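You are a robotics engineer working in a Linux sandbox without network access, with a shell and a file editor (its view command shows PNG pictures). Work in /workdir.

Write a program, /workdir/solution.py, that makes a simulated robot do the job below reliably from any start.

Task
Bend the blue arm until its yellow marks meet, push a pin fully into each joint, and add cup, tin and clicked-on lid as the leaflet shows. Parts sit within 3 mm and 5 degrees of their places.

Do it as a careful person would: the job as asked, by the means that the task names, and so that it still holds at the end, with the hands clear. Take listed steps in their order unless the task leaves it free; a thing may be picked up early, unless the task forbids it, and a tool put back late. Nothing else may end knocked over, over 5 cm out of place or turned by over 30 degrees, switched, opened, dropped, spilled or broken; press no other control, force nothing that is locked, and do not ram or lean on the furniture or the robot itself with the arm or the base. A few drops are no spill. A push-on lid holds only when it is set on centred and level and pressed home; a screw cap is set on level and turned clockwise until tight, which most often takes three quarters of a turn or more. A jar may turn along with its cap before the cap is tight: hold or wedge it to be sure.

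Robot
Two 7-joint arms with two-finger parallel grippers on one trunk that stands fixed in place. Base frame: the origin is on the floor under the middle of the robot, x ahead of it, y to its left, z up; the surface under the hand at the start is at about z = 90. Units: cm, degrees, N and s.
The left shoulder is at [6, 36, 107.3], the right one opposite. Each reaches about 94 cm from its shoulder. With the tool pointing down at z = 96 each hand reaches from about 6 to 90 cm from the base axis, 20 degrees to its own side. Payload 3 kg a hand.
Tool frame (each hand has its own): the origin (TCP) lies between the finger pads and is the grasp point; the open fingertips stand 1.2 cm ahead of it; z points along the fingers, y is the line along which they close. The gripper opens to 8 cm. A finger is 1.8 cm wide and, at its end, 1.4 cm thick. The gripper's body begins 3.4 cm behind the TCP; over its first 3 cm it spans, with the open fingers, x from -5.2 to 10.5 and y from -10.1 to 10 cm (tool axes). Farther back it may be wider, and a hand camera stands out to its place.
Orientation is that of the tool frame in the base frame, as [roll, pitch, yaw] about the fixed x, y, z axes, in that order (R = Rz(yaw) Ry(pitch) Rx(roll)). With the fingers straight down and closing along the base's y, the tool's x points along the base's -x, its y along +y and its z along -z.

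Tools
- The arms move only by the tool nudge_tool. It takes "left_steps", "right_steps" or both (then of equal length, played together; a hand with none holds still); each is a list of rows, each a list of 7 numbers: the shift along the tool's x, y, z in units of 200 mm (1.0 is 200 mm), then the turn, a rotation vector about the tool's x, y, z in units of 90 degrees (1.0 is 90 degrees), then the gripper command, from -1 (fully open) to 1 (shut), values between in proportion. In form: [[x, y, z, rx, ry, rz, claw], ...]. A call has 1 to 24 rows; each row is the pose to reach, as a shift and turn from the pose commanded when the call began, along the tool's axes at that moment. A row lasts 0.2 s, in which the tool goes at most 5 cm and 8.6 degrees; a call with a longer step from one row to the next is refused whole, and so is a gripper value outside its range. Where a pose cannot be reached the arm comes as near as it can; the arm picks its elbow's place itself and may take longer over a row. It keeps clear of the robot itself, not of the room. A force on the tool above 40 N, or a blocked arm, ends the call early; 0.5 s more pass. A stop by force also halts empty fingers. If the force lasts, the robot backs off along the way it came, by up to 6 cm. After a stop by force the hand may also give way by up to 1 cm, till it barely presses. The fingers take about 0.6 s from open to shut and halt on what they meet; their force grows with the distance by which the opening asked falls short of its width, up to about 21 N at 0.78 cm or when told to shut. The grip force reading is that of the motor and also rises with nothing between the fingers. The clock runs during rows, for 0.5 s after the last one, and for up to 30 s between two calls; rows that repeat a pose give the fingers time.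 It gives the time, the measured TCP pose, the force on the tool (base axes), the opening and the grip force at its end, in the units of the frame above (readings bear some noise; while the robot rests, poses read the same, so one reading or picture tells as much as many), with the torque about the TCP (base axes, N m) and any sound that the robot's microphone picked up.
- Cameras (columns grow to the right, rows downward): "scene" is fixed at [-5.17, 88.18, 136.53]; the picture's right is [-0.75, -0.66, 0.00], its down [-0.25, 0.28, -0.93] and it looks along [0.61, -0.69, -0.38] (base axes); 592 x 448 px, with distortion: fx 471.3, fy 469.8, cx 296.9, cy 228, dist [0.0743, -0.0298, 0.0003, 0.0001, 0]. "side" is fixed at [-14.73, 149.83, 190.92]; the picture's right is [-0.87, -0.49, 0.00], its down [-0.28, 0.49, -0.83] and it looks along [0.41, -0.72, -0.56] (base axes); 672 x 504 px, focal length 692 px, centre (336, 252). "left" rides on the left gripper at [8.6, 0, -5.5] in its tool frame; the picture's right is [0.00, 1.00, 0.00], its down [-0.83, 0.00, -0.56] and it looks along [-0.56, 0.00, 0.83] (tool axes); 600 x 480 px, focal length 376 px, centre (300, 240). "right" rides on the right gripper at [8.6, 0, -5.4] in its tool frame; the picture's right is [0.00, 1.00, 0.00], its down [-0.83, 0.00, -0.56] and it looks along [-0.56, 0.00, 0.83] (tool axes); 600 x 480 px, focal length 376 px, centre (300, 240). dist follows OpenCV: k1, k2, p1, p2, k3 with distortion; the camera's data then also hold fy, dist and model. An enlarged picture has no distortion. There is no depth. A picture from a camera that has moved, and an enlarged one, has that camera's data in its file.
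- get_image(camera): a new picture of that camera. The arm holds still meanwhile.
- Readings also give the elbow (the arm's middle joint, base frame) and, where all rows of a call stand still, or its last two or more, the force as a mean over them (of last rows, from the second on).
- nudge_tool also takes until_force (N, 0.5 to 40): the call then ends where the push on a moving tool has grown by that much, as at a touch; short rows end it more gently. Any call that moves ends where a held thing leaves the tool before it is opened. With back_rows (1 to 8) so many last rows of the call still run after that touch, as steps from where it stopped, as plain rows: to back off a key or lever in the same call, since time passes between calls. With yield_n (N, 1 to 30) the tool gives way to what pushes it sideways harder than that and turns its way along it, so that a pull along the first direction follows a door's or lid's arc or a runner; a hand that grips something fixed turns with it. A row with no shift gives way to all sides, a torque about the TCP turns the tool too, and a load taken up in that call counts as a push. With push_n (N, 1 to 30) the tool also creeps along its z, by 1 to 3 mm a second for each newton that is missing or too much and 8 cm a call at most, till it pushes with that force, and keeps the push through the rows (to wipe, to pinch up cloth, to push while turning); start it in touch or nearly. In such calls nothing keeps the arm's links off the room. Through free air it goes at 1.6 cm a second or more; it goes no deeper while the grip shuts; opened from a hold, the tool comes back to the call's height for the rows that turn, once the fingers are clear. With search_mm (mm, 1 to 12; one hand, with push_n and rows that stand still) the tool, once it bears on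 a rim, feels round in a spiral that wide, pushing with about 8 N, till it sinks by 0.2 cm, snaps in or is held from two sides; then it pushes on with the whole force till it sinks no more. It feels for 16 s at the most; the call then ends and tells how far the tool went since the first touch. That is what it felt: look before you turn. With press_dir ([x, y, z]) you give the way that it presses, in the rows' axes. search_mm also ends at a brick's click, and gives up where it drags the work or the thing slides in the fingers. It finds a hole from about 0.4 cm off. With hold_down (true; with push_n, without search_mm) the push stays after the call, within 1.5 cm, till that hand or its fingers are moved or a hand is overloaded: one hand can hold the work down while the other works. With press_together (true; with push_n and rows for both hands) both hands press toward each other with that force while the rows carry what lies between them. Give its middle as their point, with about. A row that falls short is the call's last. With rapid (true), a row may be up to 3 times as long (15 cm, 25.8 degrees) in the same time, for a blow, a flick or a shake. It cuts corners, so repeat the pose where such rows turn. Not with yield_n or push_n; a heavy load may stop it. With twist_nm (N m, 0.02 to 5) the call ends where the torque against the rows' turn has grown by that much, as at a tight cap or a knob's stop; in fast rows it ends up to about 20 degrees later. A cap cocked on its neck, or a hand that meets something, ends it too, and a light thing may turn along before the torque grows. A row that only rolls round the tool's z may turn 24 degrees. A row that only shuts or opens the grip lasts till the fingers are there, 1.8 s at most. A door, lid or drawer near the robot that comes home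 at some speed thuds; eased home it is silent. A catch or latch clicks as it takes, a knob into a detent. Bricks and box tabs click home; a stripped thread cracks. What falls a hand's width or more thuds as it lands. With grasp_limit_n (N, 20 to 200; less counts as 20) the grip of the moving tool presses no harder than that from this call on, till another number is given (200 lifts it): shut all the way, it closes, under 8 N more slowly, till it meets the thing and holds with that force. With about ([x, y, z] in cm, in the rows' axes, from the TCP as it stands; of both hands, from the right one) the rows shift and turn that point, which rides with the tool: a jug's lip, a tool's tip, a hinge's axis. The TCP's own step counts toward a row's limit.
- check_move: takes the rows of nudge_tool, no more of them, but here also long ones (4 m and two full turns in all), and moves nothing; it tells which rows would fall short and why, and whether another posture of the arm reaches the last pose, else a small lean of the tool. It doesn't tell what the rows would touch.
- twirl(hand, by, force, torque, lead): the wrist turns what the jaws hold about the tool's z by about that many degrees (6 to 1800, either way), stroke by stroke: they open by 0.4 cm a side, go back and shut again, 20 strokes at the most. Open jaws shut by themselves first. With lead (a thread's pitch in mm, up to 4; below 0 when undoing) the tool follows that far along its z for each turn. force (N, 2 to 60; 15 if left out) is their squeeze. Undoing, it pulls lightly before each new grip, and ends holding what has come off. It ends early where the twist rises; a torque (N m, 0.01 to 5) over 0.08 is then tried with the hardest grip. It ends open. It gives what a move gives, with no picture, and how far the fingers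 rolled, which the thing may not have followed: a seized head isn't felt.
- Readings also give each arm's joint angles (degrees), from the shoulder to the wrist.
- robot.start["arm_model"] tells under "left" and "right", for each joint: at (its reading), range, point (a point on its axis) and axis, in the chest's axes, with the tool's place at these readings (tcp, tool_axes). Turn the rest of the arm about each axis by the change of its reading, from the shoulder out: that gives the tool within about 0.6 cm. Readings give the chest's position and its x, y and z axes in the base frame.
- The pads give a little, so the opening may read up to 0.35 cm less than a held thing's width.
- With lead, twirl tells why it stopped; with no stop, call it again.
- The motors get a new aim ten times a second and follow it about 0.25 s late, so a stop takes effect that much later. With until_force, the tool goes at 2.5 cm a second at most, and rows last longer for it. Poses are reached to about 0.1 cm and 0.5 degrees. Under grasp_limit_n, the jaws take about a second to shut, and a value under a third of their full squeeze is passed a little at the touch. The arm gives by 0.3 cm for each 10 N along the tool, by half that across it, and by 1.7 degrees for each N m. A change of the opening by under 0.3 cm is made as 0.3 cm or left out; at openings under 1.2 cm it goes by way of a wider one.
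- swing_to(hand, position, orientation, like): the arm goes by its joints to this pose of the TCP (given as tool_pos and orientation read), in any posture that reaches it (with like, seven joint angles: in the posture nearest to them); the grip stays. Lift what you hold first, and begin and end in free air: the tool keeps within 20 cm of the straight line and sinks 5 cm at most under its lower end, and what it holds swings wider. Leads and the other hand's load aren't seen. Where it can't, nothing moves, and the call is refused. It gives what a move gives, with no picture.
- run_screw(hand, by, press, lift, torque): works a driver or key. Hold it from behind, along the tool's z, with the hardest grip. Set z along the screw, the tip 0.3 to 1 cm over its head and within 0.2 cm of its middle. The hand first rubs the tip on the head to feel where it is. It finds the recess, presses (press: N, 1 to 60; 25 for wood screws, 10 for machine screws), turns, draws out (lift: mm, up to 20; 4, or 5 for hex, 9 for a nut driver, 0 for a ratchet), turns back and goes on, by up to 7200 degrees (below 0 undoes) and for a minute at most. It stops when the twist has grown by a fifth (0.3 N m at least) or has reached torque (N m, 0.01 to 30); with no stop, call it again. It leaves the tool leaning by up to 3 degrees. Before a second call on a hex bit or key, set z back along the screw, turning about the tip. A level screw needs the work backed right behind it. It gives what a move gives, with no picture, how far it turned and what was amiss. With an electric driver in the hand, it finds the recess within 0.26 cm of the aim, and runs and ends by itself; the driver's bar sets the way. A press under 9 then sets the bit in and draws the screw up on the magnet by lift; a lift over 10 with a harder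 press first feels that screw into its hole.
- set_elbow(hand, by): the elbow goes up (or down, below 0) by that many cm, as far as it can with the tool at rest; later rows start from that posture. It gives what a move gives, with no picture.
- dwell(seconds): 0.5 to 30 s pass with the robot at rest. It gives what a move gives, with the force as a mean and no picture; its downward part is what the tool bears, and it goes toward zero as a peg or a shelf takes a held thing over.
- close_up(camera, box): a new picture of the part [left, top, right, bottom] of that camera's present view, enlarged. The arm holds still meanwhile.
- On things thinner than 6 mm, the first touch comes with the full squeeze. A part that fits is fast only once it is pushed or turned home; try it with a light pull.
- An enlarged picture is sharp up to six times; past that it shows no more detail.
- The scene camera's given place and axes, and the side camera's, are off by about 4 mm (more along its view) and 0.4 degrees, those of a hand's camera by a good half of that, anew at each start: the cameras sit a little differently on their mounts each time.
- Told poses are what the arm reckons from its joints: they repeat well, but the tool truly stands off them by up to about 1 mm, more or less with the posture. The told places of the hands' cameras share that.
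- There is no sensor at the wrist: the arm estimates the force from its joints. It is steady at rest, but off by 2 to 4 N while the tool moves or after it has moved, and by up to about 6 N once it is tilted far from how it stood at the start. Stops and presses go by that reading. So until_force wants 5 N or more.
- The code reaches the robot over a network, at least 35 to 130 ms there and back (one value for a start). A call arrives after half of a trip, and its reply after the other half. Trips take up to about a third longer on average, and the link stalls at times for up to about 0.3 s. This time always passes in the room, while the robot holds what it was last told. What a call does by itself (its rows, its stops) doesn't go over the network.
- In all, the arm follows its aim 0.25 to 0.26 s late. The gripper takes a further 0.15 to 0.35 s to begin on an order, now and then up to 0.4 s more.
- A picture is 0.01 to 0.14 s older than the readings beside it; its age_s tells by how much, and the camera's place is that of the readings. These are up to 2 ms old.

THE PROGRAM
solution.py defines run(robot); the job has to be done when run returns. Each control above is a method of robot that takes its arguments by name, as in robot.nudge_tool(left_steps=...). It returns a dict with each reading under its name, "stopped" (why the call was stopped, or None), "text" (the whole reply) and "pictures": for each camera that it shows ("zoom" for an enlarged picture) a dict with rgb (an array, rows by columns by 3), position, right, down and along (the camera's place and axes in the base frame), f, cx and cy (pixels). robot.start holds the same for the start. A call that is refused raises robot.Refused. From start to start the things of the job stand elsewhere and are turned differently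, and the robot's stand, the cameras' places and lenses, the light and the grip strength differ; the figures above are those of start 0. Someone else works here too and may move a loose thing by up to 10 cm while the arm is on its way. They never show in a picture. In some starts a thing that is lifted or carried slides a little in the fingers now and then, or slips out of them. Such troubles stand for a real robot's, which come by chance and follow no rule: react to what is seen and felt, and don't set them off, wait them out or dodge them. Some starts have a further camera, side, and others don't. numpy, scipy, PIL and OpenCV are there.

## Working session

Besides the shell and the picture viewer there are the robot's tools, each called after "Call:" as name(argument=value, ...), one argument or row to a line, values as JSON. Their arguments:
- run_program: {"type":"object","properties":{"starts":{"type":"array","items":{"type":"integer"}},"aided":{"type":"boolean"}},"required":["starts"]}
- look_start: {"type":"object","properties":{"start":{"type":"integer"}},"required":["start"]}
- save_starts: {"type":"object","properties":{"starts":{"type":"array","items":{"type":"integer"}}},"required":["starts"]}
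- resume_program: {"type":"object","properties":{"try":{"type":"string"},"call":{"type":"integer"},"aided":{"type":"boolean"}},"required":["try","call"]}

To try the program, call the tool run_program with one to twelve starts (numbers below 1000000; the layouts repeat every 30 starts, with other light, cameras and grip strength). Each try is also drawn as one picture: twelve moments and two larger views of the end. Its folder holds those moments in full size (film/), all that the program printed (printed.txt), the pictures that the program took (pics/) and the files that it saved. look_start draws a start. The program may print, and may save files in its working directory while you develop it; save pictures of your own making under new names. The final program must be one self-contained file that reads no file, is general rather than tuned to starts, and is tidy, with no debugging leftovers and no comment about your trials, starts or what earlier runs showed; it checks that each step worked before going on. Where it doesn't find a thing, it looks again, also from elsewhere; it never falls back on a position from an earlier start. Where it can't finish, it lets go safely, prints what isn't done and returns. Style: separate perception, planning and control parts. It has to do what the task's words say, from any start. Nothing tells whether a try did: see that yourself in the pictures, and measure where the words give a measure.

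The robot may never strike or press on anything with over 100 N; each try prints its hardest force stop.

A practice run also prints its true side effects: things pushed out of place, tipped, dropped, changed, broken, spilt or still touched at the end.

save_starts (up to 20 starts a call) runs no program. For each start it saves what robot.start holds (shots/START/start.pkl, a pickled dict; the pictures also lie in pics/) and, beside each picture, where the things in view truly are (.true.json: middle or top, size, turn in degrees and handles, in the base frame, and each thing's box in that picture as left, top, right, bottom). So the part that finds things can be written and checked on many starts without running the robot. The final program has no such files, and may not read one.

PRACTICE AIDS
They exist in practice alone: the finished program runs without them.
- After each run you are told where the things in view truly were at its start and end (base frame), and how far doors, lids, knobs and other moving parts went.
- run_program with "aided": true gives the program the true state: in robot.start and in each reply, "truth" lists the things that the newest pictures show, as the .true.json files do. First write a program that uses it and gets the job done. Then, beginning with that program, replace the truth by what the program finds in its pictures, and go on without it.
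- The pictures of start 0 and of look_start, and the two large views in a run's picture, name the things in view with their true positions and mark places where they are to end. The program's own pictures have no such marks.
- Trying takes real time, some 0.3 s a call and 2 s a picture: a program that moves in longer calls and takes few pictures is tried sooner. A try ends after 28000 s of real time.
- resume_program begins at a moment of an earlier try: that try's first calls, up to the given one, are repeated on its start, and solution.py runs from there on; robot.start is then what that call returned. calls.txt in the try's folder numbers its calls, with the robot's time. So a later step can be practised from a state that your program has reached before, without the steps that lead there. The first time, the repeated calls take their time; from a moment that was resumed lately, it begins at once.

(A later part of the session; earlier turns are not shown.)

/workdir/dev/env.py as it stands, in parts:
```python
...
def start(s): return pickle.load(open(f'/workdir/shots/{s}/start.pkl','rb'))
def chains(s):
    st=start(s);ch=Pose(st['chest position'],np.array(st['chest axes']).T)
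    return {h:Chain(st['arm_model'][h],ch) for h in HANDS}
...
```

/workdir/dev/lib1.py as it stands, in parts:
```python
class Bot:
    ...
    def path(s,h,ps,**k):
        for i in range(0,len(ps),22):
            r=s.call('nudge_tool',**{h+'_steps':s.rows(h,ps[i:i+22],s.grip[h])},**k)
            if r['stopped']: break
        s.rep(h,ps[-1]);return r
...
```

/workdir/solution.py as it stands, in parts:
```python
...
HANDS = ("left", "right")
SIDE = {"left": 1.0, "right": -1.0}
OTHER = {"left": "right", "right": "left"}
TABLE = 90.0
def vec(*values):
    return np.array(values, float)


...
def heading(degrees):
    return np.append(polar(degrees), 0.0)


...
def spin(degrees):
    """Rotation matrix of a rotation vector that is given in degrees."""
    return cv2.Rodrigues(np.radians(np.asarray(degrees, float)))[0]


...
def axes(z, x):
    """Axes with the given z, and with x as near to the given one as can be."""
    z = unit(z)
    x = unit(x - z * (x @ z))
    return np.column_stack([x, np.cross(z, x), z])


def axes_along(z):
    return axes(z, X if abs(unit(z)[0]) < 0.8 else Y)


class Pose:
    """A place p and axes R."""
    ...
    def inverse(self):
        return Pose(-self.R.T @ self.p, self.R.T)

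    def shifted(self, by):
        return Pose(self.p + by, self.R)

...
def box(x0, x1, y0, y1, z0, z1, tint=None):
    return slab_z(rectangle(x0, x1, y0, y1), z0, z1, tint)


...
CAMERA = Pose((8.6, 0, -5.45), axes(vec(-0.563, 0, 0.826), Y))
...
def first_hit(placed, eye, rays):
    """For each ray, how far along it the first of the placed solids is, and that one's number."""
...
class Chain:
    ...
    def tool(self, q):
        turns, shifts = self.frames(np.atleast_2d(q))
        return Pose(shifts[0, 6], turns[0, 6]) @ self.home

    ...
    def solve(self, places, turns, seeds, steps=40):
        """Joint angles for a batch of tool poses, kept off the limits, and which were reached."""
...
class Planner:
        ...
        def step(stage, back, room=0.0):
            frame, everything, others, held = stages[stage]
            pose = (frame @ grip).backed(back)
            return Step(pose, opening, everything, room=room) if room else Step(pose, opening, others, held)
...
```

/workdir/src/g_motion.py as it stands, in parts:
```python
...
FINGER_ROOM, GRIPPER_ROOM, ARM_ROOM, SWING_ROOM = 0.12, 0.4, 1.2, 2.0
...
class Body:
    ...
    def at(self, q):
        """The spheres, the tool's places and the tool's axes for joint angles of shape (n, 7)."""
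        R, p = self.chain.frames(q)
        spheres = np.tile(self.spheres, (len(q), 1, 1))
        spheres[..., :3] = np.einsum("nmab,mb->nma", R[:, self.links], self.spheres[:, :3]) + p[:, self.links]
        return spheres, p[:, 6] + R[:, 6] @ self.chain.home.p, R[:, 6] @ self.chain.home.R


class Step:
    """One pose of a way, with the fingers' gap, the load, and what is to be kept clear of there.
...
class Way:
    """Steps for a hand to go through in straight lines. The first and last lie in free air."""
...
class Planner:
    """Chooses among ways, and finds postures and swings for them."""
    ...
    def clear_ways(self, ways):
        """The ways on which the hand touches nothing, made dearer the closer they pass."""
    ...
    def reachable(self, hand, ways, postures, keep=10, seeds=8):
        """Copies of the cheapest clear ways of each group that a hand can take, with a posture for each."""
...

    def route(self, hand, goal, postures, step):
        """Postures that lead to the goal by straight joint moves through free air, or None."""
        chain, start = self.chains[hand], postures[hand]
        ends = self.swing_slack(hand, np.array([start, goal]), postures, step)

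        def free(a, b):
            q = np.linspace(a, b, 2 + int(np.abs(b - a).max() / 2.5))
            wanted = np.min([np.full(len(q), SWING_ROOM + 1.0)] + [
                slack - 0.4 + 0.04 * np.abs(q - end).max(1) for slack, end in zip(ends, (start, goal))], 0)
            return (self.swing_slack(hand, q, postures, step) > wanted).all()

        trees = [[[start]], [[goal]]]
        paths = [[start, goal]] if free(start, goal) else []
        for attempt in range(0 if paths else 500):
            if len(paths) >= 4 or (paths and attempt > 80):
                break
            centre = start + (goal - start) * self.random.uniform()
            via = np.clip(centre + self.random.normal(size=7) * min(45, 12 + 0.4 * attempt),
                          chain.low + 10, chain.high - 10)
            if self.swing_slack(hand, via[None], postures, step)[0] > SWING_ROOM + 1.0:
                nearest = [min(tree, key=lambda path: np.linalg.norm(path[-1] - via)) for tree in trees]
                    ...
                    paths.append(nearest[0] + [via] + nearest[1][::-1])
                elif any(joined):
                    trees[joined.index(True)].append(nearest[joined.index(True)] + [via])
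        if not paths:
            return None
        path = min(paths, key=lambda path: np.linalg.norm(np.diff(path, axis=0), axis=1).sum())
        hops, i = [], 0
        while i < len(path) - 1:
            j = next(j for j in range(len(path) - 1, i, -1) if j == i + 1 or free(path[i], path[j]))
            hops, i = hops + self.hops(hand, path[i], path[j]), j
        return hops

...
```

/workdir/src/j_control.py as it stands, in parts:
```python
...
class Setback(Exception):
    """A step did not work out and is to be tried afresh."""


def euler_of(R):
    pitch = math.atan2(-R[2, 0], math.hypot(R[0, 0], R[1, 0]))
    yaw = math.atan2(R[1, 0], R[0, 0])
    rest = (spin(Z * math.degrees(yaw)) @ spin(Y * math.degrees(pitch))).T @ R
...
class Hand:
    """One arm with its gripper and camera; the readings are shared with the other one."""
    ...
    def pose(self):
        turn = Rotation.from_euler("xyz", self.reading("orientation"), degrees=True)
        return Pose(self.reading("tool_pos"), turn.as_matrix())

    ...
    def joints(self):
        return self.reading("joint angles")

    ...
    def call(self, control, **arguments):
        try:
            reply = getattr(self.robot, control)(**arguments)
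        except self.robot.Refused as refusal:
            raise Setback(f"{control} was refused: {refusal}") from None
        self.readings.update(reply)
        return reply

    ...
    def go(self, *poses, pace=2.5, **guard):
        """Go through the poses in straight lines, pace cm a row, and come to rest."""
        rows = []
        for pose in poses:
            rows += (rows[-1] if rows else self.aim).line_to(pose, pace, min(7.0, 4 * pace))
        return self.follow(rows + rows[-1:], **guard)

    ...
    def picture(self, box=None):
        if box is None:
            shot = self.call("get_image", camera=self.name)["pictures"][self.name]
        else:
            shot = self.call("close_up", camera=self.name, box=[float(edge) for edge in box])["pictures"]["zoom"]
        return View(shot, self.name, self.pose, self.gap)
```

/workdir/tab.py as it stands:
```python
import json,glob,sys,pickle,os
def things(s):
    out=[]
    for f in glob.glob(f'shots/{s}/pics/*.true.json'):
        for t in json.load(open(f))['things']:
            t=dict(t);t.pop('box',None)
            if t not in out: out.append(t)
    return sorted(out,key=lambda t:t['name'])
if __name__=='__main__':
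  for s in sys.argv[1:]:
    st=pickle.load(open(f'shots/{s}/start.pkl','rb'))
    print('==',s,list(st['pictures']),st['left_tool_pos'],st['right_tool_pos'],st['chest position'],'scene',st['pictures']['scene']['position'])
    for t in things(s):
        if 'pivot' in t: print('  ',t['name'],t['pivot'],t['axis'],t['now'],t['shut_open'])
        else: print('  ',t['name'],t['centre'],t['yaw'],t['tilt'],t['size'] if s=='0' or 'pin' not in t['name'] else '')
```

```bash
cd /workdir; cat src/h_ways.py; cat dev/env.py dev/tscene.py dev/tplan.py dev/e7.py
```

```text
# --------------------------------------------------------------------------
# Planning: ways to bend the joints
# --------------------------------------------------------------------------


def link_grips(joint):
    """The link to take for a joint, the solids touched, the width there, and poses in the link's frame."""
    if joint == 3:
        link, touched, width, middle = 4, LINKS[4][-1:], 5.1, WRIST_RING[0]
        spots = [(vec(WRIST_RING[1], 0), side, abs(side - 120) / 60) for side in (90, 98, 106, 113, 120, 130, 140, 160)]
    else:
        link, touched, faces, along, places, edges = (
            (3, LINKS[3][:2], BACK, 235, (6.5, 8, 9.5), (2.2, 2.9)) if joint == 2
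            else (2, LINKS[2][:1], FRONT, 110, (9, 11, 12.5), (1.0, 1.8)))
        width, middle = faces[1] - faces[0] + 0.2, np.mean(faces)
        spots = [(place * polar(along) + edge * polar(along - 90), along - 90 + lean,
                  abs(lean) / 60 + abs(place - places[1]) / 8 + (edge - edges[0]) / 3)
                 for place in places for edge in edges for lean in (-40, -20, 0, 20, 40)]
    grips = [(Pose(np.append(middle, spot), axes(np.append(0, -polar(side)), np.append(0, polar(side + flip)))), cost)
             for spot, side, cost in spots for flip in (90, -90)]
    return link, touched, width, grips


def bend_ways(scene, joint, only=None):
    """Ways that take hold of a link, turn its joint until the marks meet, and let go."""
    link, touched, width, grips = link_grips(joint)
    opening = min(8.0, width + 2.6)
    stages = []
    for angle in np.linspace(scene.arm[4 + joint], 0, 5):
        values = scene.arm.copy()
        values[4 + joint] = angle
        solids = scene.solids(arm=values)
        stages.append((link_poses(values)[link], solids, [part for part in solids if part[0] not in touched],
                       [part for part in solids if part[0] in touched]))
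    ways = []
    for grip, cost in [(only, 0.0)] if only else grips:
        def step(stage, back, room=0.0):
            frame, everything, others, held = stages[stage]
            pose = (frame @ grip).backed(back)
            return Step(pose, opening, everything, room=room) if room else Step(pose, opening, others, held)
        steps = [step(0, 9, SWING_ROOM), step(0, 4)] + [step(stage, 0) for stage in range(5)]
        ways.append(Way(steps + [step(4, 4), step(4, 9, SWING_ROOM)], cost, grip))
    return ways


# --------------------------------------------------------------------------
# Planning: ways to pick parts up and to put them in
# --------------------------------------------------------------------------

ROLLS = range(0, 360, 15)
RISE, AWAY = 2.5, 7.5


class Hold:
    """A part's frame in the tool's, its width between the fingers, and whether it can be put in so."""

    def __init__(self, kind, seat, width, cost, fitting=True):
        self.kind, self.seat, self.width, self.cost, self.fitting = kind, seat, width, cost, fitting
        self.opening = min(8.0, width + (1.8 if kind == "pin" else 2.4))
        self.load = np.array([(*seat(Z * z), radius) for z, radius in BULK[kind]])

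    def seated(self, seat):
        return Hold(self.kind, seat, self.width, self.cost, self.fitting)

    def tool_for(self, pose, roll):
        return pose @ Pose(R=spin(Z * roll)) @ self.seat.inverse()


def leaning(lean):
    """The directions down and level, in the frame of a tool that leans with its camera low."""
    turn = spin(Y * lean)
    return turn @ Z, turn @ X


def pin_holds():
    """Holds across the head, across the shaft and from end to end, just clear of the table."""
    holds = []
    for lean in (-45, -30, -15, 0, 15, 30):
        down, level = leaning(lean)
        line = vec(0.9 * np.sign(lean), 0, 1.2) - 0.57 * down + level * np.linspace(-2, 2, 81)[:, None]
        spot = line[(np.abs(line[:, 0]) < 0.91) & (line[:, 2] < 1.21)].mean(0)
        for sign in (1, -1):
            for axis, place, width, cost in ((sign * level, 0.0, 1.6, 0.0), (sign * level, 2.9, 0.6, 0.6),
                                             (sign * Y, 1.8, 5.4, 0.8)):
                fitting = place == 0 and axis[2] > -0.01
                holds.append(Hold("pin", Pose(spot - place * axis, axes(axis, -down)), width,
                                  cost + abs(lean) / 90 + 0.5 * (axis[0] > 0 and fitting), fitting))
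    return holds


def vessel_holds(kind, places):
    """Holds from above and from the side at places (height, width, cost) along the axis."""
    holds = []
    for (height, width, cost), lean in itertools.product(places, (0, 20, 35, 45, -20, -45, -65, -90)):
        down, level = leaning(lean)
        lowest = 1.2 * down[2] + 0.9 * abs(down[0])
        seat = Pose(down * (height + lowest), axes(-down, level))
        holds.append(Hold(kind, seat, width, cost + abs(lean) / 60))
    return holds


HOLDS = {"pin": pin_holds(), "tin": vessel_holds("tin", [(4.75, 4.0, 0.0)]),
         "lid": vessel_holds("lid", [(2.15, 1.76, 0.0)]), "cup": vessel_holds("cup", [(3.2, 5.0, 0.0)])}


class Goal:
    """Where a part is to go, the direction and length of its last run, and the link that carries it there."""

    def __init__(self, pose, way, run, link=None, cost=0.0):
        self.pose, self.way, self.run, self.link, self.cost = pose, way, run, link, cost


def pin_goal(scene, joint):
    link, mouth, way = HOLES[joint]
    frame = link_poses(scene.arm)[link]
    way = frame.R @ way
    return Goal(frame_on(frame(mouth) - HEAD_HALF * way, way), way, SHAFT + 1.0, link)


def tin_goal(scene):
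    frame = link_poses(scene.arm)[4]
    return Goal(frame_on(frame(WRIST_RING - Z * TIN_FLANGE), frame.z), -frame.z, TIN_FLANGE + 1.2, 4)


def lid_goal(scene):
    tin = next(thing.pose for thing in scene.things if thing.kind == "tin")
    return Goal(frame_on(tin(Z * LID_FOOT), tin.z), -tin.z, 2.8, 4)


def cup_goal(scene):
    return Goal(frame_on(link_poses(scene.arm)[0](np.append(CUP_RING[:2], PLATE_TOP)), Z), -Z, 2.0, 0)


def table_goals(scene, thing, count):
    """Free places on the table, near the thing and far from all else, to lay or stand it on."""
    floor = scene.arm[2]
    spots = balls(np.arange(36, 56, 3), np.arange(-45, 46, 3), (floor + 2,), 0)
    room = clearance(spots[:, None], scene.solids([thing]), 11.0)
    costs = 0.5 * (11 - room) + 0.02 * np.linalg.norm(spots[:, :3] - thing.pose.p, axis=1)
    costs += 0.02 * np.abs(spots[:, 0] - 45)
    goals = []
    for _ in range(count):
        spot, cost = spots[costs.argmin(), :3], costs.min()
        costs = np.where(np.linalg.norm(spots[:, :3] - spot, axis=1) < 13, np.inf, costs)
        if thing.kind == "pin":
            goals += [Goal(frame_on(spot + Z * (HEAD_RADIUS - 2) - 1.8 * heading(turn), heading(turn)), -Z, RISE,
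                           cost=cost) for turn in range(0, 360, 45)]
        else:
            goals.append(Goal(frame_on(spot - 2 * Z, Z), -Z, RISE, cost=cost))
    return goals


def ways_out(way, tool):
    """Directions in which a hand may leave after backing out against the given way, with their cost."""
    return [(-way, 0.0), (unit(-way - 1.2 * tool.z), 0.15), (unit(-way - X + 0.3 * Z), 0.4)]


def pick_ways(scene, thing, holds, only=None):
    """Ways that come down on a thing, take it and lift it."""
    others = scene.solids([thing])
    own = [part for part in thing.placed() if isinstance(part[0], Solid)]
    everything = others + own
    ways = []
    for hold, roll in itertools.product(holds, [only[0]] if only else ROLLS):
        grip = hold.tool_for(thing.pose, roll)
        if grip.z[2] < 0.1 and abs(grip.R[2, 1]) < 0.4:
            raised = grip.shifted(RISE * Z)
            for exit_, (out, cost) in enumerate(ways_out(-Z, grip)):
                if not only or exit_ == only[1]:
                    clear = raised.shifted(AWAY * out)
                    steps = [Step(clear, hold.opening, everything, room=SWING_ROOM),
                             Step(raised, hold.opening, others, own), Step(grip, hold.opening, others, own),
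                             Step(raised, hold.width, others, load=hold.load),
                             Step(clear, hold.width, others, load=hold.load, room=SWING_ROOM)]
                    way = Way(steps, hold.cost + cost + 2 * abs(grip.R[2, 1]), (roll, exit_), hold)
                    way.thing, way.hold, way.goal = thing, hold, None
                    ways.append(way)
    return ways


def pressing_pose(tool, goal):
    """The pose in which the leading edge of the shut fingers lies on the head of a seated pin."""
    ahead = goal.way @ tool.R
    edge = vec(0.9 * np.sign(ahead[0]), 0, 1.2)
    aside = unit(ahead[0] * (ahead[0] * Z - ahead[2] * X))
    return Pose(goal.pose(-HEAD_HALF * Z) - tool.R @ (edge - 0.2 * aside), tool.R)


def place_ways(scene, thing, holds, goal, only=None):
    """Ways that bring a held thing to a goal and leave it there.

    A pin is left standing proud in its hole and is then pressed home with the fingertips.
    """
    others = scene.solids([thing])
    own = [part for part in thing.placed(goal.pose) if isinstance(part[0], Solid)]
    pressed = thing.kind == "pin" and goal.link is not None
    ways = []
    for hold, roll in itertools.product(holds, [only[0]] if only else ROLLS):
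        home = hold.tool_for(goal.pose, roll)
        if home.z[2] > 0.1 or (goal.link is None and abs(home.R[2, 1]) > 0.4):
            continue
        before = home.shifted(-goal.run * goal.way)
        for (exit_, (out, cost)), proud in itertools.product(enumerate(ways_out(goal.way, home)),
                                                             (1.0, 1.5, 2.0) if pressed else (0.0,)):
            if only and (exit_, proud) != only[1:]:
                continue
            clear = before.shifted((AWAY - 2.0) * out)
            steps = [Step(clear, hold.width, others, load=hold.load, room=SWING_ROOM),
                     Step(before, hold.width, others, load=hold.load),
                     Step(home.shifted(-proud * goal.way), hold.opening, others)]
            if pressed:
                press = pressing_pose(home, goal)
                steps += [Step(press.shifted(-(proud + 1.0) * goal.way), hold.opening, others),
                          Step(press, 0.0, others)]
            gap = 0.0 if pressed else hold.opening
            steps += [Step(before, gap, others, own), Step(clear, gap, others + own, room=SWING_ROOM)]
            way = Way(steps, goal.cost + cost + 0.5 * proud, (roll, exit_, proud), hold)
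            way.thing, way.hold, way.goal = thing, hold, goal
            ways.append(way)
    return ways


class Transfers:
    """Finds a pick and a place that go together, if need be by way of a free spot on the table."""

    def __init__(self, planner, scene, postures):
        self.planner, self.scene, self.postures = planner, scene, postures

    def best(self, hand, ways, keep, seeds=6):
        """The cheapest reachable way for each hold."""
        distinct = {}
        for way in sorted(ways, key=lambda way: way.cost):
            distinct.setdefault((way.hold, way.goal, way.choice[0]), way)
        found = self.planner.reachable(hand, list(distinct.values()), self.postures(hand), keep, seeds)
        return {way.hold: way for way in reversed(found)}

    def picks(self, things, holds):
        """For each hand and hold, the cheapest way to pick up one of the things."""
        found = {}
        for thing in things:
            ways = self.planner.clear_ways(pick_ways(self.scene, thing, holds))
            for hand in HANDS:
                for hold, way in self.best(hand, ways, 24).items():
                    if (hand, hold) not in found or way.cost < found[hand, hold].cost:
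                        found[hand, hold] = way
        return found

    def places(self, thing, holds, goals, hands=HANDS):
        """For each hand and hold, the cheapest way to bring the thing to one of the goals."""
        ways = [way for goal in goals for way in self.planner.clear_ways(place_ways(self.scene, thing, holds, goal))]
        return {(hand, hold): way for hand in hands for hold, way in self.best(hand, ways, 24).items()}

    @staticmethod
    def cheapest(picks, places):
        pairs = [(picks[key], places[key]) for key in picks if key in places]
        return min(pairs, key=lambda pair: pair[0].cost + pair[1].cost, default=None)

    def plan(self, things, goal):
        """A pick and a place that bring one of the things to the goal, or at least nearer to it."""
        holds = HOLDS[things[0].kind]
        finals = self.places(things[0], [hold for hold in holds if hold.fitting], [goal])
        useful = [hold for hold in holds if any((hand, hold) in finals for hand in HANDS)]
        direct = self.cheapest(self.picks(things, useful), finals)
        if direct and direct[0].cost + direct[1].cost < 9:
            return direct
        return self.by_way_of_table(things, finals, useful) or direct

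    def by_way_of_table(self, things, finals, useful):
        firsts = self.picks(things, HOLDS[things[0].kind])
        for thing in dict.fromkeys(way.thing for way in sorted(firsts.values(), key=lambda way: way.cost)):
            mine = dict(sorted(((key, way) for key, way in firsts.items() if way.thing is thing),
                               key=lambda item: item[1].cost)[:8])
            stops, lies = [], thing.pose
            for stop in table_goals(self.scene, thing, 3):
                thing.pose = stop.pose
                onward = self.cheapest(self.picks([thing], useful), finals)
                if onward:
                    stop.cost += onward[0].cost + onward[1].cost
                    stops.append(stop)
            thing.pose = lies
            stops = sorted(stops, key=lambda stop: stop.cost)[:8]
            pair = self.cheapest(mine, self.places(thing, list({hold: 0 for _, hold in mine}), stops))
            if pair:
                return pair
        return None
from util import *
import pickle
for f in sorted(glob.glob('/workdir/src/*.py')): exec(compile(open(f).read(),f,'exec'))
def start(s): return pickle.load(open(f'/workdir/shots/{s}/start.pkl','rb'))
def chains(s):
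    st=start(s);ch=Pose(st['chest position'],np.array(st['chest axes']).T)
    return {h:Chain(st['arm_model'][h],ch) for h in HANDS}
CAMR=np.column_stack([[0,1,0],unit([-0.8265,0,-0.5629]),unit([-0.5629,0,0.8265])])
def mkview(f,hand='right',gap=8):
    d=load(f);v=View(d,hand,None,gap);v.tool=v.told@Pose((8.6,0,-5.45),CAMR).inverse();v.name=f;return v
def draw(e,agree=None,k=1):
    im=np.clip(255*(e.view.rgb/255)**0.7,0,255).astype(np.uint8);im=cv2.resize(im,None,fx=k,fy=k,interpolation=cv2.INTER_CUBIC)
    for i,p in enumerate(e.pixels):
        c=(0,255,0) if agree is not None and agree[i] else (255,0,0)
        cv2.circle(im,tuple(int(round(a*16)) for a in (p+.5)*k-.5),12,c,-1,cv2.LINE_AA,4)
    return Image.fromarray(im)
def truth_scene(truth):
    sc=Scene();T={}
    for t in truth:
        n=t['name'];c=np.array(t['centre'],float)
        T[n]=t
        if 'pin holder' in n: sc.furniture['holder']=(HOLDER,Pose(c-2*Z,spin(Z*t['yaw'])))
        elif 'leaflet' in n:
            R=spin(Z*(t['yaw']+90));sc.furniture['leaflet']=(LEAFLET,Pose(vec(c[0],c[1],90)-R@X*9.6,R))
        elif 'locking pin' in n:
            u=heading(t['yaw']+90);sc.things.append(Thing('pin',frame_on(c-1.8*u,u)))
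        else:
            for k in ('tin','lid','cup'):
                if n.endswith(k): sc.things.append(Thing(k,frame_on(vec(c[0],c[1],90),Z)))
    p=T['blue turret']['pivot']
    sc.arm=vec(p[0],p[1],90,0,*[T['blue '+k]['now'] for k in ('turret','upper arm','forearm','wrist')])
    return sc
from env import *
import time
os.chdir('/workdir')
from tab import things
exec(open('/workdir/dev/tscene.py').read())
for s in sys.argv[1:]:
    st=start(s);pl=Planner(st);sc=truth_scene(things(s))
    D=np.diag([-1.,1,-1]);park={}
    for h in HANDS:
        c=pl.chains[h];P=Pose((34,52*SIDE[h],128),D);park[h]=c.solve(P.p[None],P.R[None],c.at[None],40)[0][0]
    now=dict(park)
    post=lambda h:{h:now[h],OTHER[h]:park[OTHER[h]]}
    print('== start',s,sc.arm[:2])
    def go(way,tag):
        t=time.time();r=pl.route(way.hand,way.joints,post(way.hand),way.steps[0]);
        print('   ',tag,way.hand,'cost %.2f'%way.cost,'hops',None if r is None else len(r),'%.1fs'%(time.time()-t),way.joints.round(0),'z',way.steps[2].pose.z.round(2),'x',way.steps[2].pose.R[:,0].round(1),way.choice if isinstance(way.choice,tuple) else '',(way.hold.seat.z.round(2),way.hold.width) if hasattr(way,'hold') else '')
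        q=way.joints[None].copy();pl.track(way.hand,[way],q,post(way.hand));now[way.hand]=q[0];now[OTHER[way.hand]]=park[OTHER[way.hand]]
    for j in range(4):
        t=time.time();ways=pl.clear_ways(bend_ways(sc,j));f=sorted([w for h in HANDS for w in pl.reachable(h,ways,post(h),24)],key=lambda w:w.cost)
        print(' bend',j,len(ways),len(f),'%.1fs'%(time.time()-t))
        if f: go(f[0],'bend')
        sc.arm[4+j]=0
    tr=Transfers(pl,sc,post)
    for kind,gf in [('pin',lambda j=j:pin_goal(sc,j)) for j in range(4)]+[('tin',lambda:tin_goal(sc)),('lid',lambda:lid_goal(sc)),('cup',lambda:cup_goal(sc))]:
        for k in range(3):
            t=time.time();pair=tr.plan(sc.loose(kind),gf());print(' ',kind,'%.1fs'%(time.time()-t),'NONE!!!!!!' if not pair else pair[0].thing.pose.p.round(0))
            if not pair: break
            go(pair[0],'pick');go(pair[1],'place' if pair[1].goal.link is not None else 'lay  ')
            th=pair[0].thing;th.pose=pair[1].goal.pose
            if pair[1].goal.link is not None: sc.attach(th,pair[1].goal.link);break
def looking(eye,target,right=Y):
    return Pose(eye,axes(vec(*target)-eye,right))@CAMERA.inverse()
def run(robot):
    rd=dict(robot.start);H={h:Hand(robot,h,rd) for h in HANDS};pl=Planner(robot.start)
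    post=lambda:{h:H[h].joints for h in HANDS}
    unknown=[(box(45,110,-60,70,90,121),Pose())]
    for h in HANDS: H[h].go(Pose((*H[h].pose.p[:2],max(130,H[h].pose.p[2])),H[h].pose.R),pace=4)
    def travel(h,P):
        w=pl.reachable(h,[Way([Step(P,8,unknown)],0)],post(),seeds=12)[0]
        for q in pl.route(h,w.joints,post(),w.steps[0]): H[h].swing(pl.chains[h].tool(q),q)
        H[h].go(P);print(h,P.p.round(1),H[h].joints,rd['t'])
    travel('right',looking(vec(32,-42,138),(50,-38,90),Y));H['right'].picture()
    for e,t in (((58,32,140),(66,26,90)),((40,14,138),(68,22,90)),((32,42,138),(52,36,90))):
        travel('left',looking(vec(*e),t,Y));H['left'].picture()
    for e,t in (((34,-8,138),(52,-2,90)),((58,-25,140),(64,-20,90))):
        travel('right',looking(vec(*e),t,Y));H['right'].picture()
```

View /workdir/start0/pics/000_side.png

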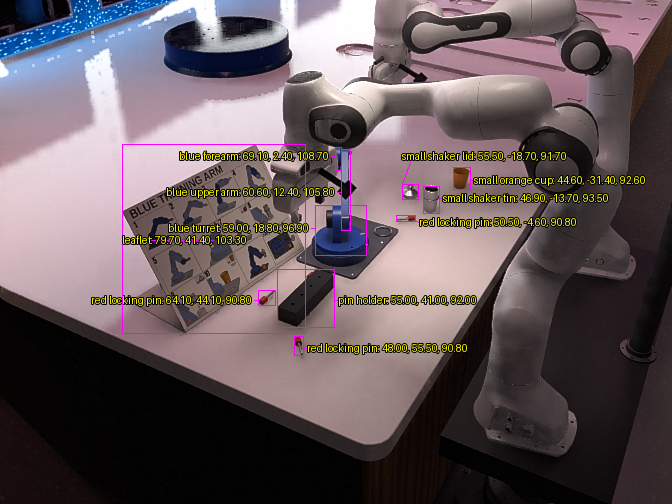

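View /workdir/start0/pics/000_scene.png

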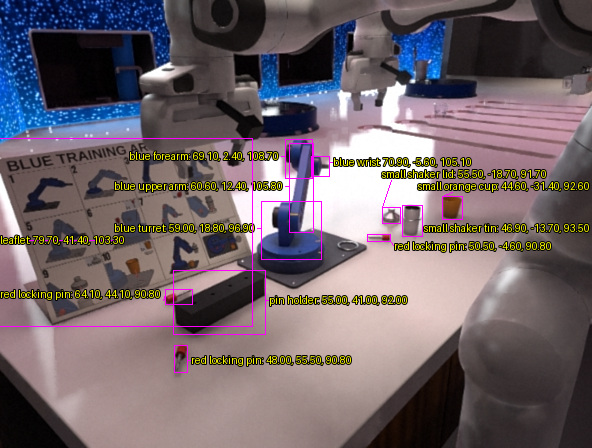

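```bash
cd /workdir; ls runs; ls runs/010_start1/pics; cat tab.py mont.py dev/util.py; python3 -c "
from tab import things
import json
for t in things('0'): print(json.dumps(t)[:400])
"
```

```text
002_start1
003_start1
004_start1
005_start1
006_start1
007_start1
008_start1
009_start1
010_start0
010_start1
010_start10
010_start11
010_start2
010_start3
010_start4
010_start5
010_start6
010_start7
010_start8
010_start9
000_left.json
000_left.png
000_right.json
000_right.png
000_scene.json
000_scene.png
000_side.json
000_side.png
006_right.json
006_right.png
import json,glob,sys,pickle,os
def things(s):
    out=[]
    for f in glob.glob(f'shots/{s}/pics/*.true.json'):
        for t in json.load(open(f))['things']:
            t=dict(t);t.pop('box',None)
            if t not in out: out.append(t)
    return sorted(out,key=lambda t:t['name'])
if __name__=='__main__':
  for s in sys.argv[1:]:
    st=pickle.load(open(f'shots/{s}/start.pkl','rb'))
    print('==',s,list(st['pictures']),st['left_tool_pos'],st['right_tool_pos'],st['chest position'],'scene',st['pictures']['scene']['position'])
    for t in things(s):
        if 'pivot' in t: print('  ',t['name'],t['pivot'],t['axis'],t['now'],t['shut_open'])
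        else: print('  ',t['name'],t['centre'],t['yaw'],t['tilt'],t['size'] if s=='0' or 'pin' not in t['name'] else '')
import sys
from PIL import Image, ImageDraw
def mont(files,out,cols=3,scale=1.0,labels=None):
    ims=[Image.open(f).convert('RGB') if isinstance(f,str) else f for f in files]
    ims=[i.resize((int(i.width*scale),int(i.height*scale)),Image.LANCZOS) for i in ims]
    w=max(i.width for i in ims);h=max(i.height for i in ims)
    rows=(len(ims)+cols-1)//cols
    M=Image.new('RGB',(w*cols,h*rows))
    d=ImageDraw.Draw(M)
    for k,i in enumerate(ims):
        M.paste(i,((k%cols)*w,(k//cols)*h))
        l=labels[k] if labels else (files[k][-32:] if isinstance(files[k],str) else str(k))
        d.text(((k%cols)*w+3,(k//cols)*h+3),l,fill=(255,255,0))
    M.save(out)
if __name__=='__main__':
    mont(sys.argv[4:],sys.argv[1],int(sys.argv[2]),float(sys.argv[3]))
import json,numpy as np,cv2,glob,os,sys
from PIL import Image
sys.path.insert(0,'/workdir')
from mont import mont
def load(f):
    f=f[:-4] if f.endswith('.png') else f
    d=json.load(open(f+'.json'))
    for k in ('position','right','down','along','dist'):
        if k in d: d[k]=np.array(d[k],float)
    d['rgb']=np.array(Image.open(f+'.png').convert('RGB'))
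    return d
{"name": "blue forearm", "centre": [69.1, 2.4, 108.7], "moves": "turns", "axis": [0.87, 0.5, 0.0], "pivot": [65.0, 7.2, 111.4], "now": -60.0, "shut_open": [-90.0, 15.0]}
{"name": "blue turret", "centre": [59.0, 18.8, 96.9], "moves": "turns", "axis": [0.0, 0.0, 1.0], "pivot": [58.5, 18.5, 93.8], "now": 30.0, "shut_open": [-45.0, 60.0]}
{"name": "blue upper arm", "centre": [60.6, 12.4, 105.8], "moves": "turns", "axis": [0.87, 0.5, 0.0], "pivot": [58.5, 18.5, 100.5], "now": 30.0, "shut_open": [-30.0, 45.0]}
{"name": "blue wrist", "centre": [70.9, -5.6, 105.1], "moves": "turns", "axis": [0.87, 0.5, 0.0], "pivot": [71.4, -3.8, 105.5], "now": 45.0, "shut_open": [-45.0, 75.0]}
{"name": "leaflet", "centre": [79.7, 41.4, 103.3], "size": [42.0, 19.3, 26.5], "yaw": -98.0, "tilt": 0, "foot_top_z": [90.0, 116.5]}
{"name": "pin holder", "centre": [55.0, 41.0, 92.0], "size": [17.0, 5.0, 4.0], "yaw": -90.0, "tilt": 0, "foot_top_z": [90.0, 94.0]}
{"name": "red locking pin", "centre": [48.0, 55.5, 90.8], "size": [1.6, 1.6, 5.4], "yaw": 44.0, "tilt": 90, "foot_top_z": [90.0, 91.6]}
{"name": "red locking pin", "centre": [64.1, 44.1, 90.8], "size": [1.6, 1.6, 5.4], "yaw": 178.0, "tilt": 90, "foot_top_z": [90.0, 91.6]}
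{"name": "red locking pin", "centre": [59.4, 33.7, 90.8], "size": [1.6, 1.6, 5.4], "yaw": 0.0, "tilt": 90, "foot_top_z": [90.0, 91.6]}
{"name": "red locking pin", "centre": [50.5, -4.6, 90.8], "size": [1.6, 1.6, 5.4], "yaw": -49.0, "tilt": 90, "foot_top_z": [90.0, 91.6]}
{"name": "small orange cup", "centre": [44.6, -31.4, 92.6], "size": [5.1, 5.0, 5.2], "yaw": 42.0, "tilt": 0, "foot_top_z": [90.0, 95.2]}
{"name": "small shaker lid", "centre": [55.5, -18.7, 91.7], "size": [4.7, 4.7, 3.4], "yaw": 108.0, "tilt": 0, "foot_top_z": [90.0, 93.4]}
{"name": "small shaker tin", "centre": [46.9, -13.7, 93.5], "size": [4.7, 4.7, 7.0], "yaw": -75.0, "tilt": 0, "foot_top_z": [90.0, 97.0]}
```

```bash
cd /workdir; cat > src/g_move_looks.py <<'EOF'


# --------------------------------------------------------------------------
# Planning: where to look from
# --------------------------------------------------------------------------

# What the hands keep out of until the things on the table have been found.
UNKNOWN = [(box(45, 110, -60, 70, TABLE, TABLE + 31), Pose())]
# The first looks, each as the hand, the camera's place and the point it aims at.
SURVEY = (("right", vec(32, -42, 138), vec(52, -38, TABLE)), ("right", vec(36, -12, 138), vec(58, -2, TABLE)),
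          ("left", vec(38, 14, 138), vec(66, 20, TABLE)), ("left", vec(34, 46, 138), vec(56, 36, TABLE)))


def look_ways(eye, target, obstacles, hiders=()):
    """Poses of an open hand whose camera sees the target from near the given place."""
    frame, distance = axes_along(eye - target), np.linalg.norm(eye - target)
    ways = []
    for tilt, turn in [(0, 0)] + list(itertools.product((12, 25, 40), range(0, 360, 60))):
        out = frame @ spin(heading(turn) * tilt) @ Z
        place = target + distance * out
        if first_hit(hiders, place, (target - place)[None])[0][0] > 1 - 1.0 / distance:
            for roll in range(0, 360, 45):
                camera = Pose(place, axes(-out, Y if abs(out[1]) < 0.9 else X) @ spin(Z * roll))
                ways.append(Way([Step(camera @ CAMERA.inverse(), 8.0, obstacles, room=SWING_ROOM)], tilt / 8))
    return ways
EOF
cat >> src/j_control.py <<'EOF'



class Mover:
    """Takes one hand at a time to where its next way begins, while the other one waits aside."""

    def __init__(self, robot):
        self.readings = dict(robot.start)
        self.hands = {name: Hand(robot, name, self.readings) for name in HANDS}
        self.planner = Planner(robot.start)
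        self.rests = {name: Pose((34, 52 * SIDE[name], 130), axes(-Z, -X)) for name in HANDS}
        self.parked = {name: chain.solve(self.rests[name].p[None], self.rests[name].R[None], chain.at[None])[0][0]
                       for name, chain in self.planner.chains.items()}

    def postures(self, name):
        """The posture of this arm, and that in which the other one will wait."""
        return {name: self.hands[name].joints, OTHER[name]: self.parked[OTHER[name]]}

    def cheapest(self, ways, names=HANDS, keep=24, seeds=8):
        """The clear ways that a hand can take, the cheapest first."""
        ways = self.planner.clear_ways(ways)
        found = [way for name in names for way in self.planner.reachable(name, ways, self.postures(name), keep, seeds)]
        return sorted(found, key=lambda way: way.cost)

    def swing(self, name, joints, step):
        hand, chain = self.hands[name], self.planner.chains[name]
        for attempt in range(3):
            route = self.planner.route(name, joints, {n: self.hands[n].joints for n in HANDS}, step, attempt > 0)
            if route is None:
                raise Setback("no free route")
            try:
                for q in route[:-1]:
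                    hand.swing(chain.tool(q), q)
                return hand.swing(step.pose, joints)
            except Refusal:
                continue
        raise Setback("the swings were refused")

    def park(self, name, obstacles):
        hand = self.hands[name]
        if hand.aim.distance(self.rests[name])[0] > 1:
            self.swing(name, self.parked[name], Step(self.rests[name], hand.gap, obstacles))

    def begin(self, way):
        """Bring the way's hand to its first pose."""
        first = way.steps[0]
        self.park(OTHER[way.hand], first.obstacles)
        self.swing(way.hand, way.joints, first)
        return self.hands[way.hand]
EOF
python3 - <<'EOF'
import re
p='/workdir/src/j_control.py';s=open(p).read()
s=s.replace('''    """A step did not work out and is to be tried afresh."""
''','''    """A step did not work out and is to be tried afresh."""


class Refusal(Setback):
    """The robot would not carry a call out."""
''')
s=s.replace('raise Setback(f"{control} was refused','raise Refusal(f"{control} was refused')
s=s.replace("self.pose, self.gap)\n\n\n\nclass Mover","self.pose, self.gap)\n\n\nclass Mover")
open(p,'w').write(s)
p='/workdir/src/g_motion.py';s=open(p).read()
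s=s.replace('def route(self, hand, goal, postures, step):','def route(self, hand, goal, postures, step, roundabout=False):')
s=s.replace('paths = [[start, goal]] if free(start, goal) else []','paths = [[start, goal]] if not roundabout and free(start, goal) else []')
s=s.replace('''            j = next(j for j in range(len(path) - 1, i, -1) if j == i + 1 or free(path[i], path[j]))
''','''            j = next(j for j in range(len(path) - 1, i, -1)
                     if j == i + 1 or (not roundabout and free(path[i], path[j])))
''')
open(p,'w').write(s)
EOF
cat > dev/e8.py <<'EOF'

def run(robot):
    m=Mover(robot)
    for h in m.hands.values(): h.go(h.pose.shifted(Z*max(0,130-h.pose.p[2])),pace=4)
    for name,eye,target in SURVEY:
        w=m.cheapest(look_ways(eye,target,UNKNOWN),[name],60,4)[0]
        h=m.begin(w);h.picture();print(name,round(w.cost,1),h.joints.round(0),m.readings['t'])
EOF
cat src/*.py dev/e8.py > solution.py; cd dev; cat > t4.py <<'EOF'
from env import *
import time
class R: pass
for s in range(12):
    r=R();r.start=start(s);m=Mover(r);t=time.time()
    out=[]
    for name,eye,target in SURVEY:
        w=m.cheapest(look_ways(eye,target,UNKNOWN),[name],60,4)[0];out.append((round(w.cost,1),(w.steps[0].pose@CAMERA).R[:,0].round(1).tolist()))
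    print(s,out,round(time.time()-t,1),m.parked['left'].round(0))
EOF
python3 t4.py
```

```text
0 [(np.float64(0.4), [-0.0, 1.0, 0.1]), (np.float64(0.3), [-0.1, 1.0, 0.2]), (np.float64(0.4), [-0.1, 1.0, 0.1]), (np.float64(0.3), [0.1, 1.0, -0.2])] 1.1 [-13. -40. -10. 121.  -6.  99. -22.]
1 [(np.float64(0.4), [0.6, 0.7, 0.3]), (np.float64(0.3), [-0.1, 1.0, 0.2]), (np.float64(0.3), [-0.1, 1.0, 0.1]), (np.float64(0.3), [0.1, 1.0, -0.2])] 1.0 [ -6. -41. -14. 120.  -9.  99. -18.]
2 [(np.float64(0.4), [-0.0, 1.0, 0.1]), (np.float64(0.3), [-0.1, 1.0, 0.2]), (np.float64(0.3), [-0.1, 1.0, 0.1]), (np.float64(0.4), [0.1, 1.0, -0.2])] 1.0 [ -7. -41. -14. 120.  -9.  99. -19.]
3 [(np.float64(0.4), [-0.0, 1.0, 0.1]), (np.float64(0.3), [-0.1, 1.0, 0.2]), (np.float64(0.3), [-0.1, 1.0, 0.1]), (np.float64(0.4), [-0.6, 0.7, -0.4])] 1.2 [  0. -42. -18. 120. -12. 100. -15.]
4 [(np.float64(0.4), [-0.0, 1.0, 0.1]), (np.float64(0.3), [-0.1, 1.0, 0.2]), (np.float64(0.3), [-0.1, 1.0, 0.1]), (np.float64(0.3), [0.1, 1.0, -0.2])] 1.0 [ -7. -40. -13. 120.  -9.  99. -19.]
5 [(np.float64(0.3), [-0.0, 1.0, 0.1]), (np.float64(0.4), [-0.7, 0.7, -0.2]), (np.float64(0.3), [-0.1, 1.0, 0.1]), (np.float64(0.4), [-0.6, 0.7, -0.4])] 1.0 [  8. -44. -22. 120. -15. 101. -11.]
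6 [(np.float64(0.3), [-0.0, 1.0, 0.1]), (np.float64(0.4), [-0.1, 1.0, 0.2]), (np.float64(0.3), [-0.1, 1.0, 0.1]), (np.float64(0.4), [-0.6, 0.7, -0.4])] 0.9 [  5. -43. -20. 120. -14. 101. -13.]
7 [(np.float64(0.4), [-0.0, 1.0, 0.1]), (np.float64(0.4), [-0.1, 1.0, 0.2]), (np.float64(0.3), [-0.1, 1.0, 0.1]), (np.float64(0.4), [-0.6, 0.7, -0.4])] 0.6 [  0. -42. -18. 120. -12. 100. -15.]
8 [(np.float64(0.4), [-0.0, 1.0, 0.1]), (np.float64(0.3), [-0.1, 1.0, 0.2]), (np.float64(0.3), [-0.1, 1.0, 0.1]), (np.float64(0.4), [0.1, 1.0, -0.2])] 0.6 [ -5. -41. -15. 120. -10.  99. -18.]
9 [(np.float64(0.4), [-0.0, 1.0, 0.1]), (np.float64(0.3), [-0.1, 1.0, 0.2]), (np.float64(0.3), [-0.1, 1.0, 0.1]), (np.float64(0.4), [0.1, 1.0, -0.2])] 0.5 [ -6. -41. -14. 120.  -9.  99. -18.]
10 [(np.float64(0.4), [-0.0, 1.0, 0.1]), (np.float64(0.4), [-0.1, 1.0, 0.2]), (np.float64(0.3), [-0.1, 1.0, 0.1]), (np.float64(0.5), [0.1, 1.0, -0.2])] 0.9 [ -4. -41. -15. 120. -10.  99. -17.]
11 [(np.float64(0.4), [-0.0, 1.0, 0.1]), (np.float64(0.4), [-0.1, 1.0, 0.2]), (np.float64(0.3), [-0.1, 1.0, 0.1]), (np.float64(0.4), [0.1, 1.0, -0.2])] 0.8 [ -2. -41. -16. 120. -11. 100. -16.]
```

```bash
cd /workdir; python3 - <<'EOF'
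p='/workdir/src/g_move_looks.py';s=open(p).read()
s=s.replace("for roll in range(0, 360, 45):","for roll in range(-135, 181, 45):")
s=s.replace("""                ways.append(Way([Step(camera @ CAMERA.inverse(), 8.0, obstacles, room=SWING_ROOM)], tilt / 8))
""","""                step = Step(camera @ CAMERA.inverse(), 8.0, obstacles, room=SWING_ROOM)
                ways.append(Way([step], tilt / 8 + abs(roll) / 200))
""")
open(p,'w').write(s)
EOF
cat src/*.py dev/e8.py > solution.py
```

```text
(no output)
```

Call:
run_program(
  starts=[0],
)

```text
start 0: the program ran to its end; ended at 16 s after 12 calls; force stops 0; side effects: none; picture: runs/011_start0/film.png
truly, at the start (base frame, cm): red locking pin middle [48.0, 55.5, 90.8], turned 44.0 degrees; red locking pin middle [64.1, 44.1, 90.8], turned 178.0 degrees; red locking pin middle [59.4, 33.7, 90.8], turned 0.0 degrees; red locking pin middle [50.5, -4.6, 90.8], turned -49.0 degrees; small shaker tin middle [46.9, -13.7, 93.5], turned -75.0 degrees; small orange cup middle [44.6, -31.4, 92.6], turned 42.0 degrees; small shaker lid middle [55.5, -18.7, 91.7], turned 108.0 degrees; blue wrist middle [70.9, -5.6, 105.1], turned to 45.0 degrees (shut -45.0, open 75.0); blue forearm middle [69.1, 2.4, 108.7], turned to -60.0 degrees (shut -90.0, open 15.0); pin holder middle [55.0, 41.0, 92.0], turned -90.0 degrees; blue upper arm middle [60.6, 12.4, 105.8], turned to 30.0 degrees (shut -30.0, open 45.0); blue turret middle [59.0, 18.8, 96.9], turned to 30.0 degrees (shut -45.0, open 60.0); leaflet middle [79.7, 41.4, 103.3], turned -98.0 degrees
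truly, at the end (base frame, cm): red locking pin middle [48.0, 55.5, 90.8], turned 44.0 degrees; red locking pin middle [64.1, 44.1, 90.8], turned 178.0 degrees; red locking pin middle [59.4, 33.7, 90.8], turned 0.0 degrees; red locking pin middle [50.5, -4.6, 90.8], turned -49.0 degrees; small shaker tin middle [46.9, -13.7, 93.5], turned -75.0 degrees; small orange cup middle [44.6, -31.4, 92.6], turned 42.0 degrees; small shaker lid middle [55.5, -18.7, 91.7], turned 108.0 degrees; pin holder middle [55.0, 41.0, 92.0], turned -90.0 degrees
truly, parts that move: blue wrist turns from -45 (shut) to 75 (open) degrees: 45 at the start, 45 to 45 on the way, 45 at the end; blue forearm turns from -90 (shut) to 15 (open) degrees: -60 at the start, -60 to -60 on the way, -60 at the end; blue upper arm turns from -30 (shut) to 45 (open) degrees: 30 at the start, 30 to 30 on the way, 30 at the end; blue turret turns from -45 (shut) to 60 (open) degrees: 30 at the start, 30 to 30 on the way, 30 at the end
right 0.4 [  3. -28.  -9. 109.  -2. 110.  -7.] 7.4
right 0.4 [ 14. -14.  12.  97.  15. 101.  23.] 9.1
left 0.5 [ -9. -14.  32.  93.   4. 104.  26.] 13.1
left 0.4 [-17. -23.   1. 105.   6. 110. -21.] 15.4
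```

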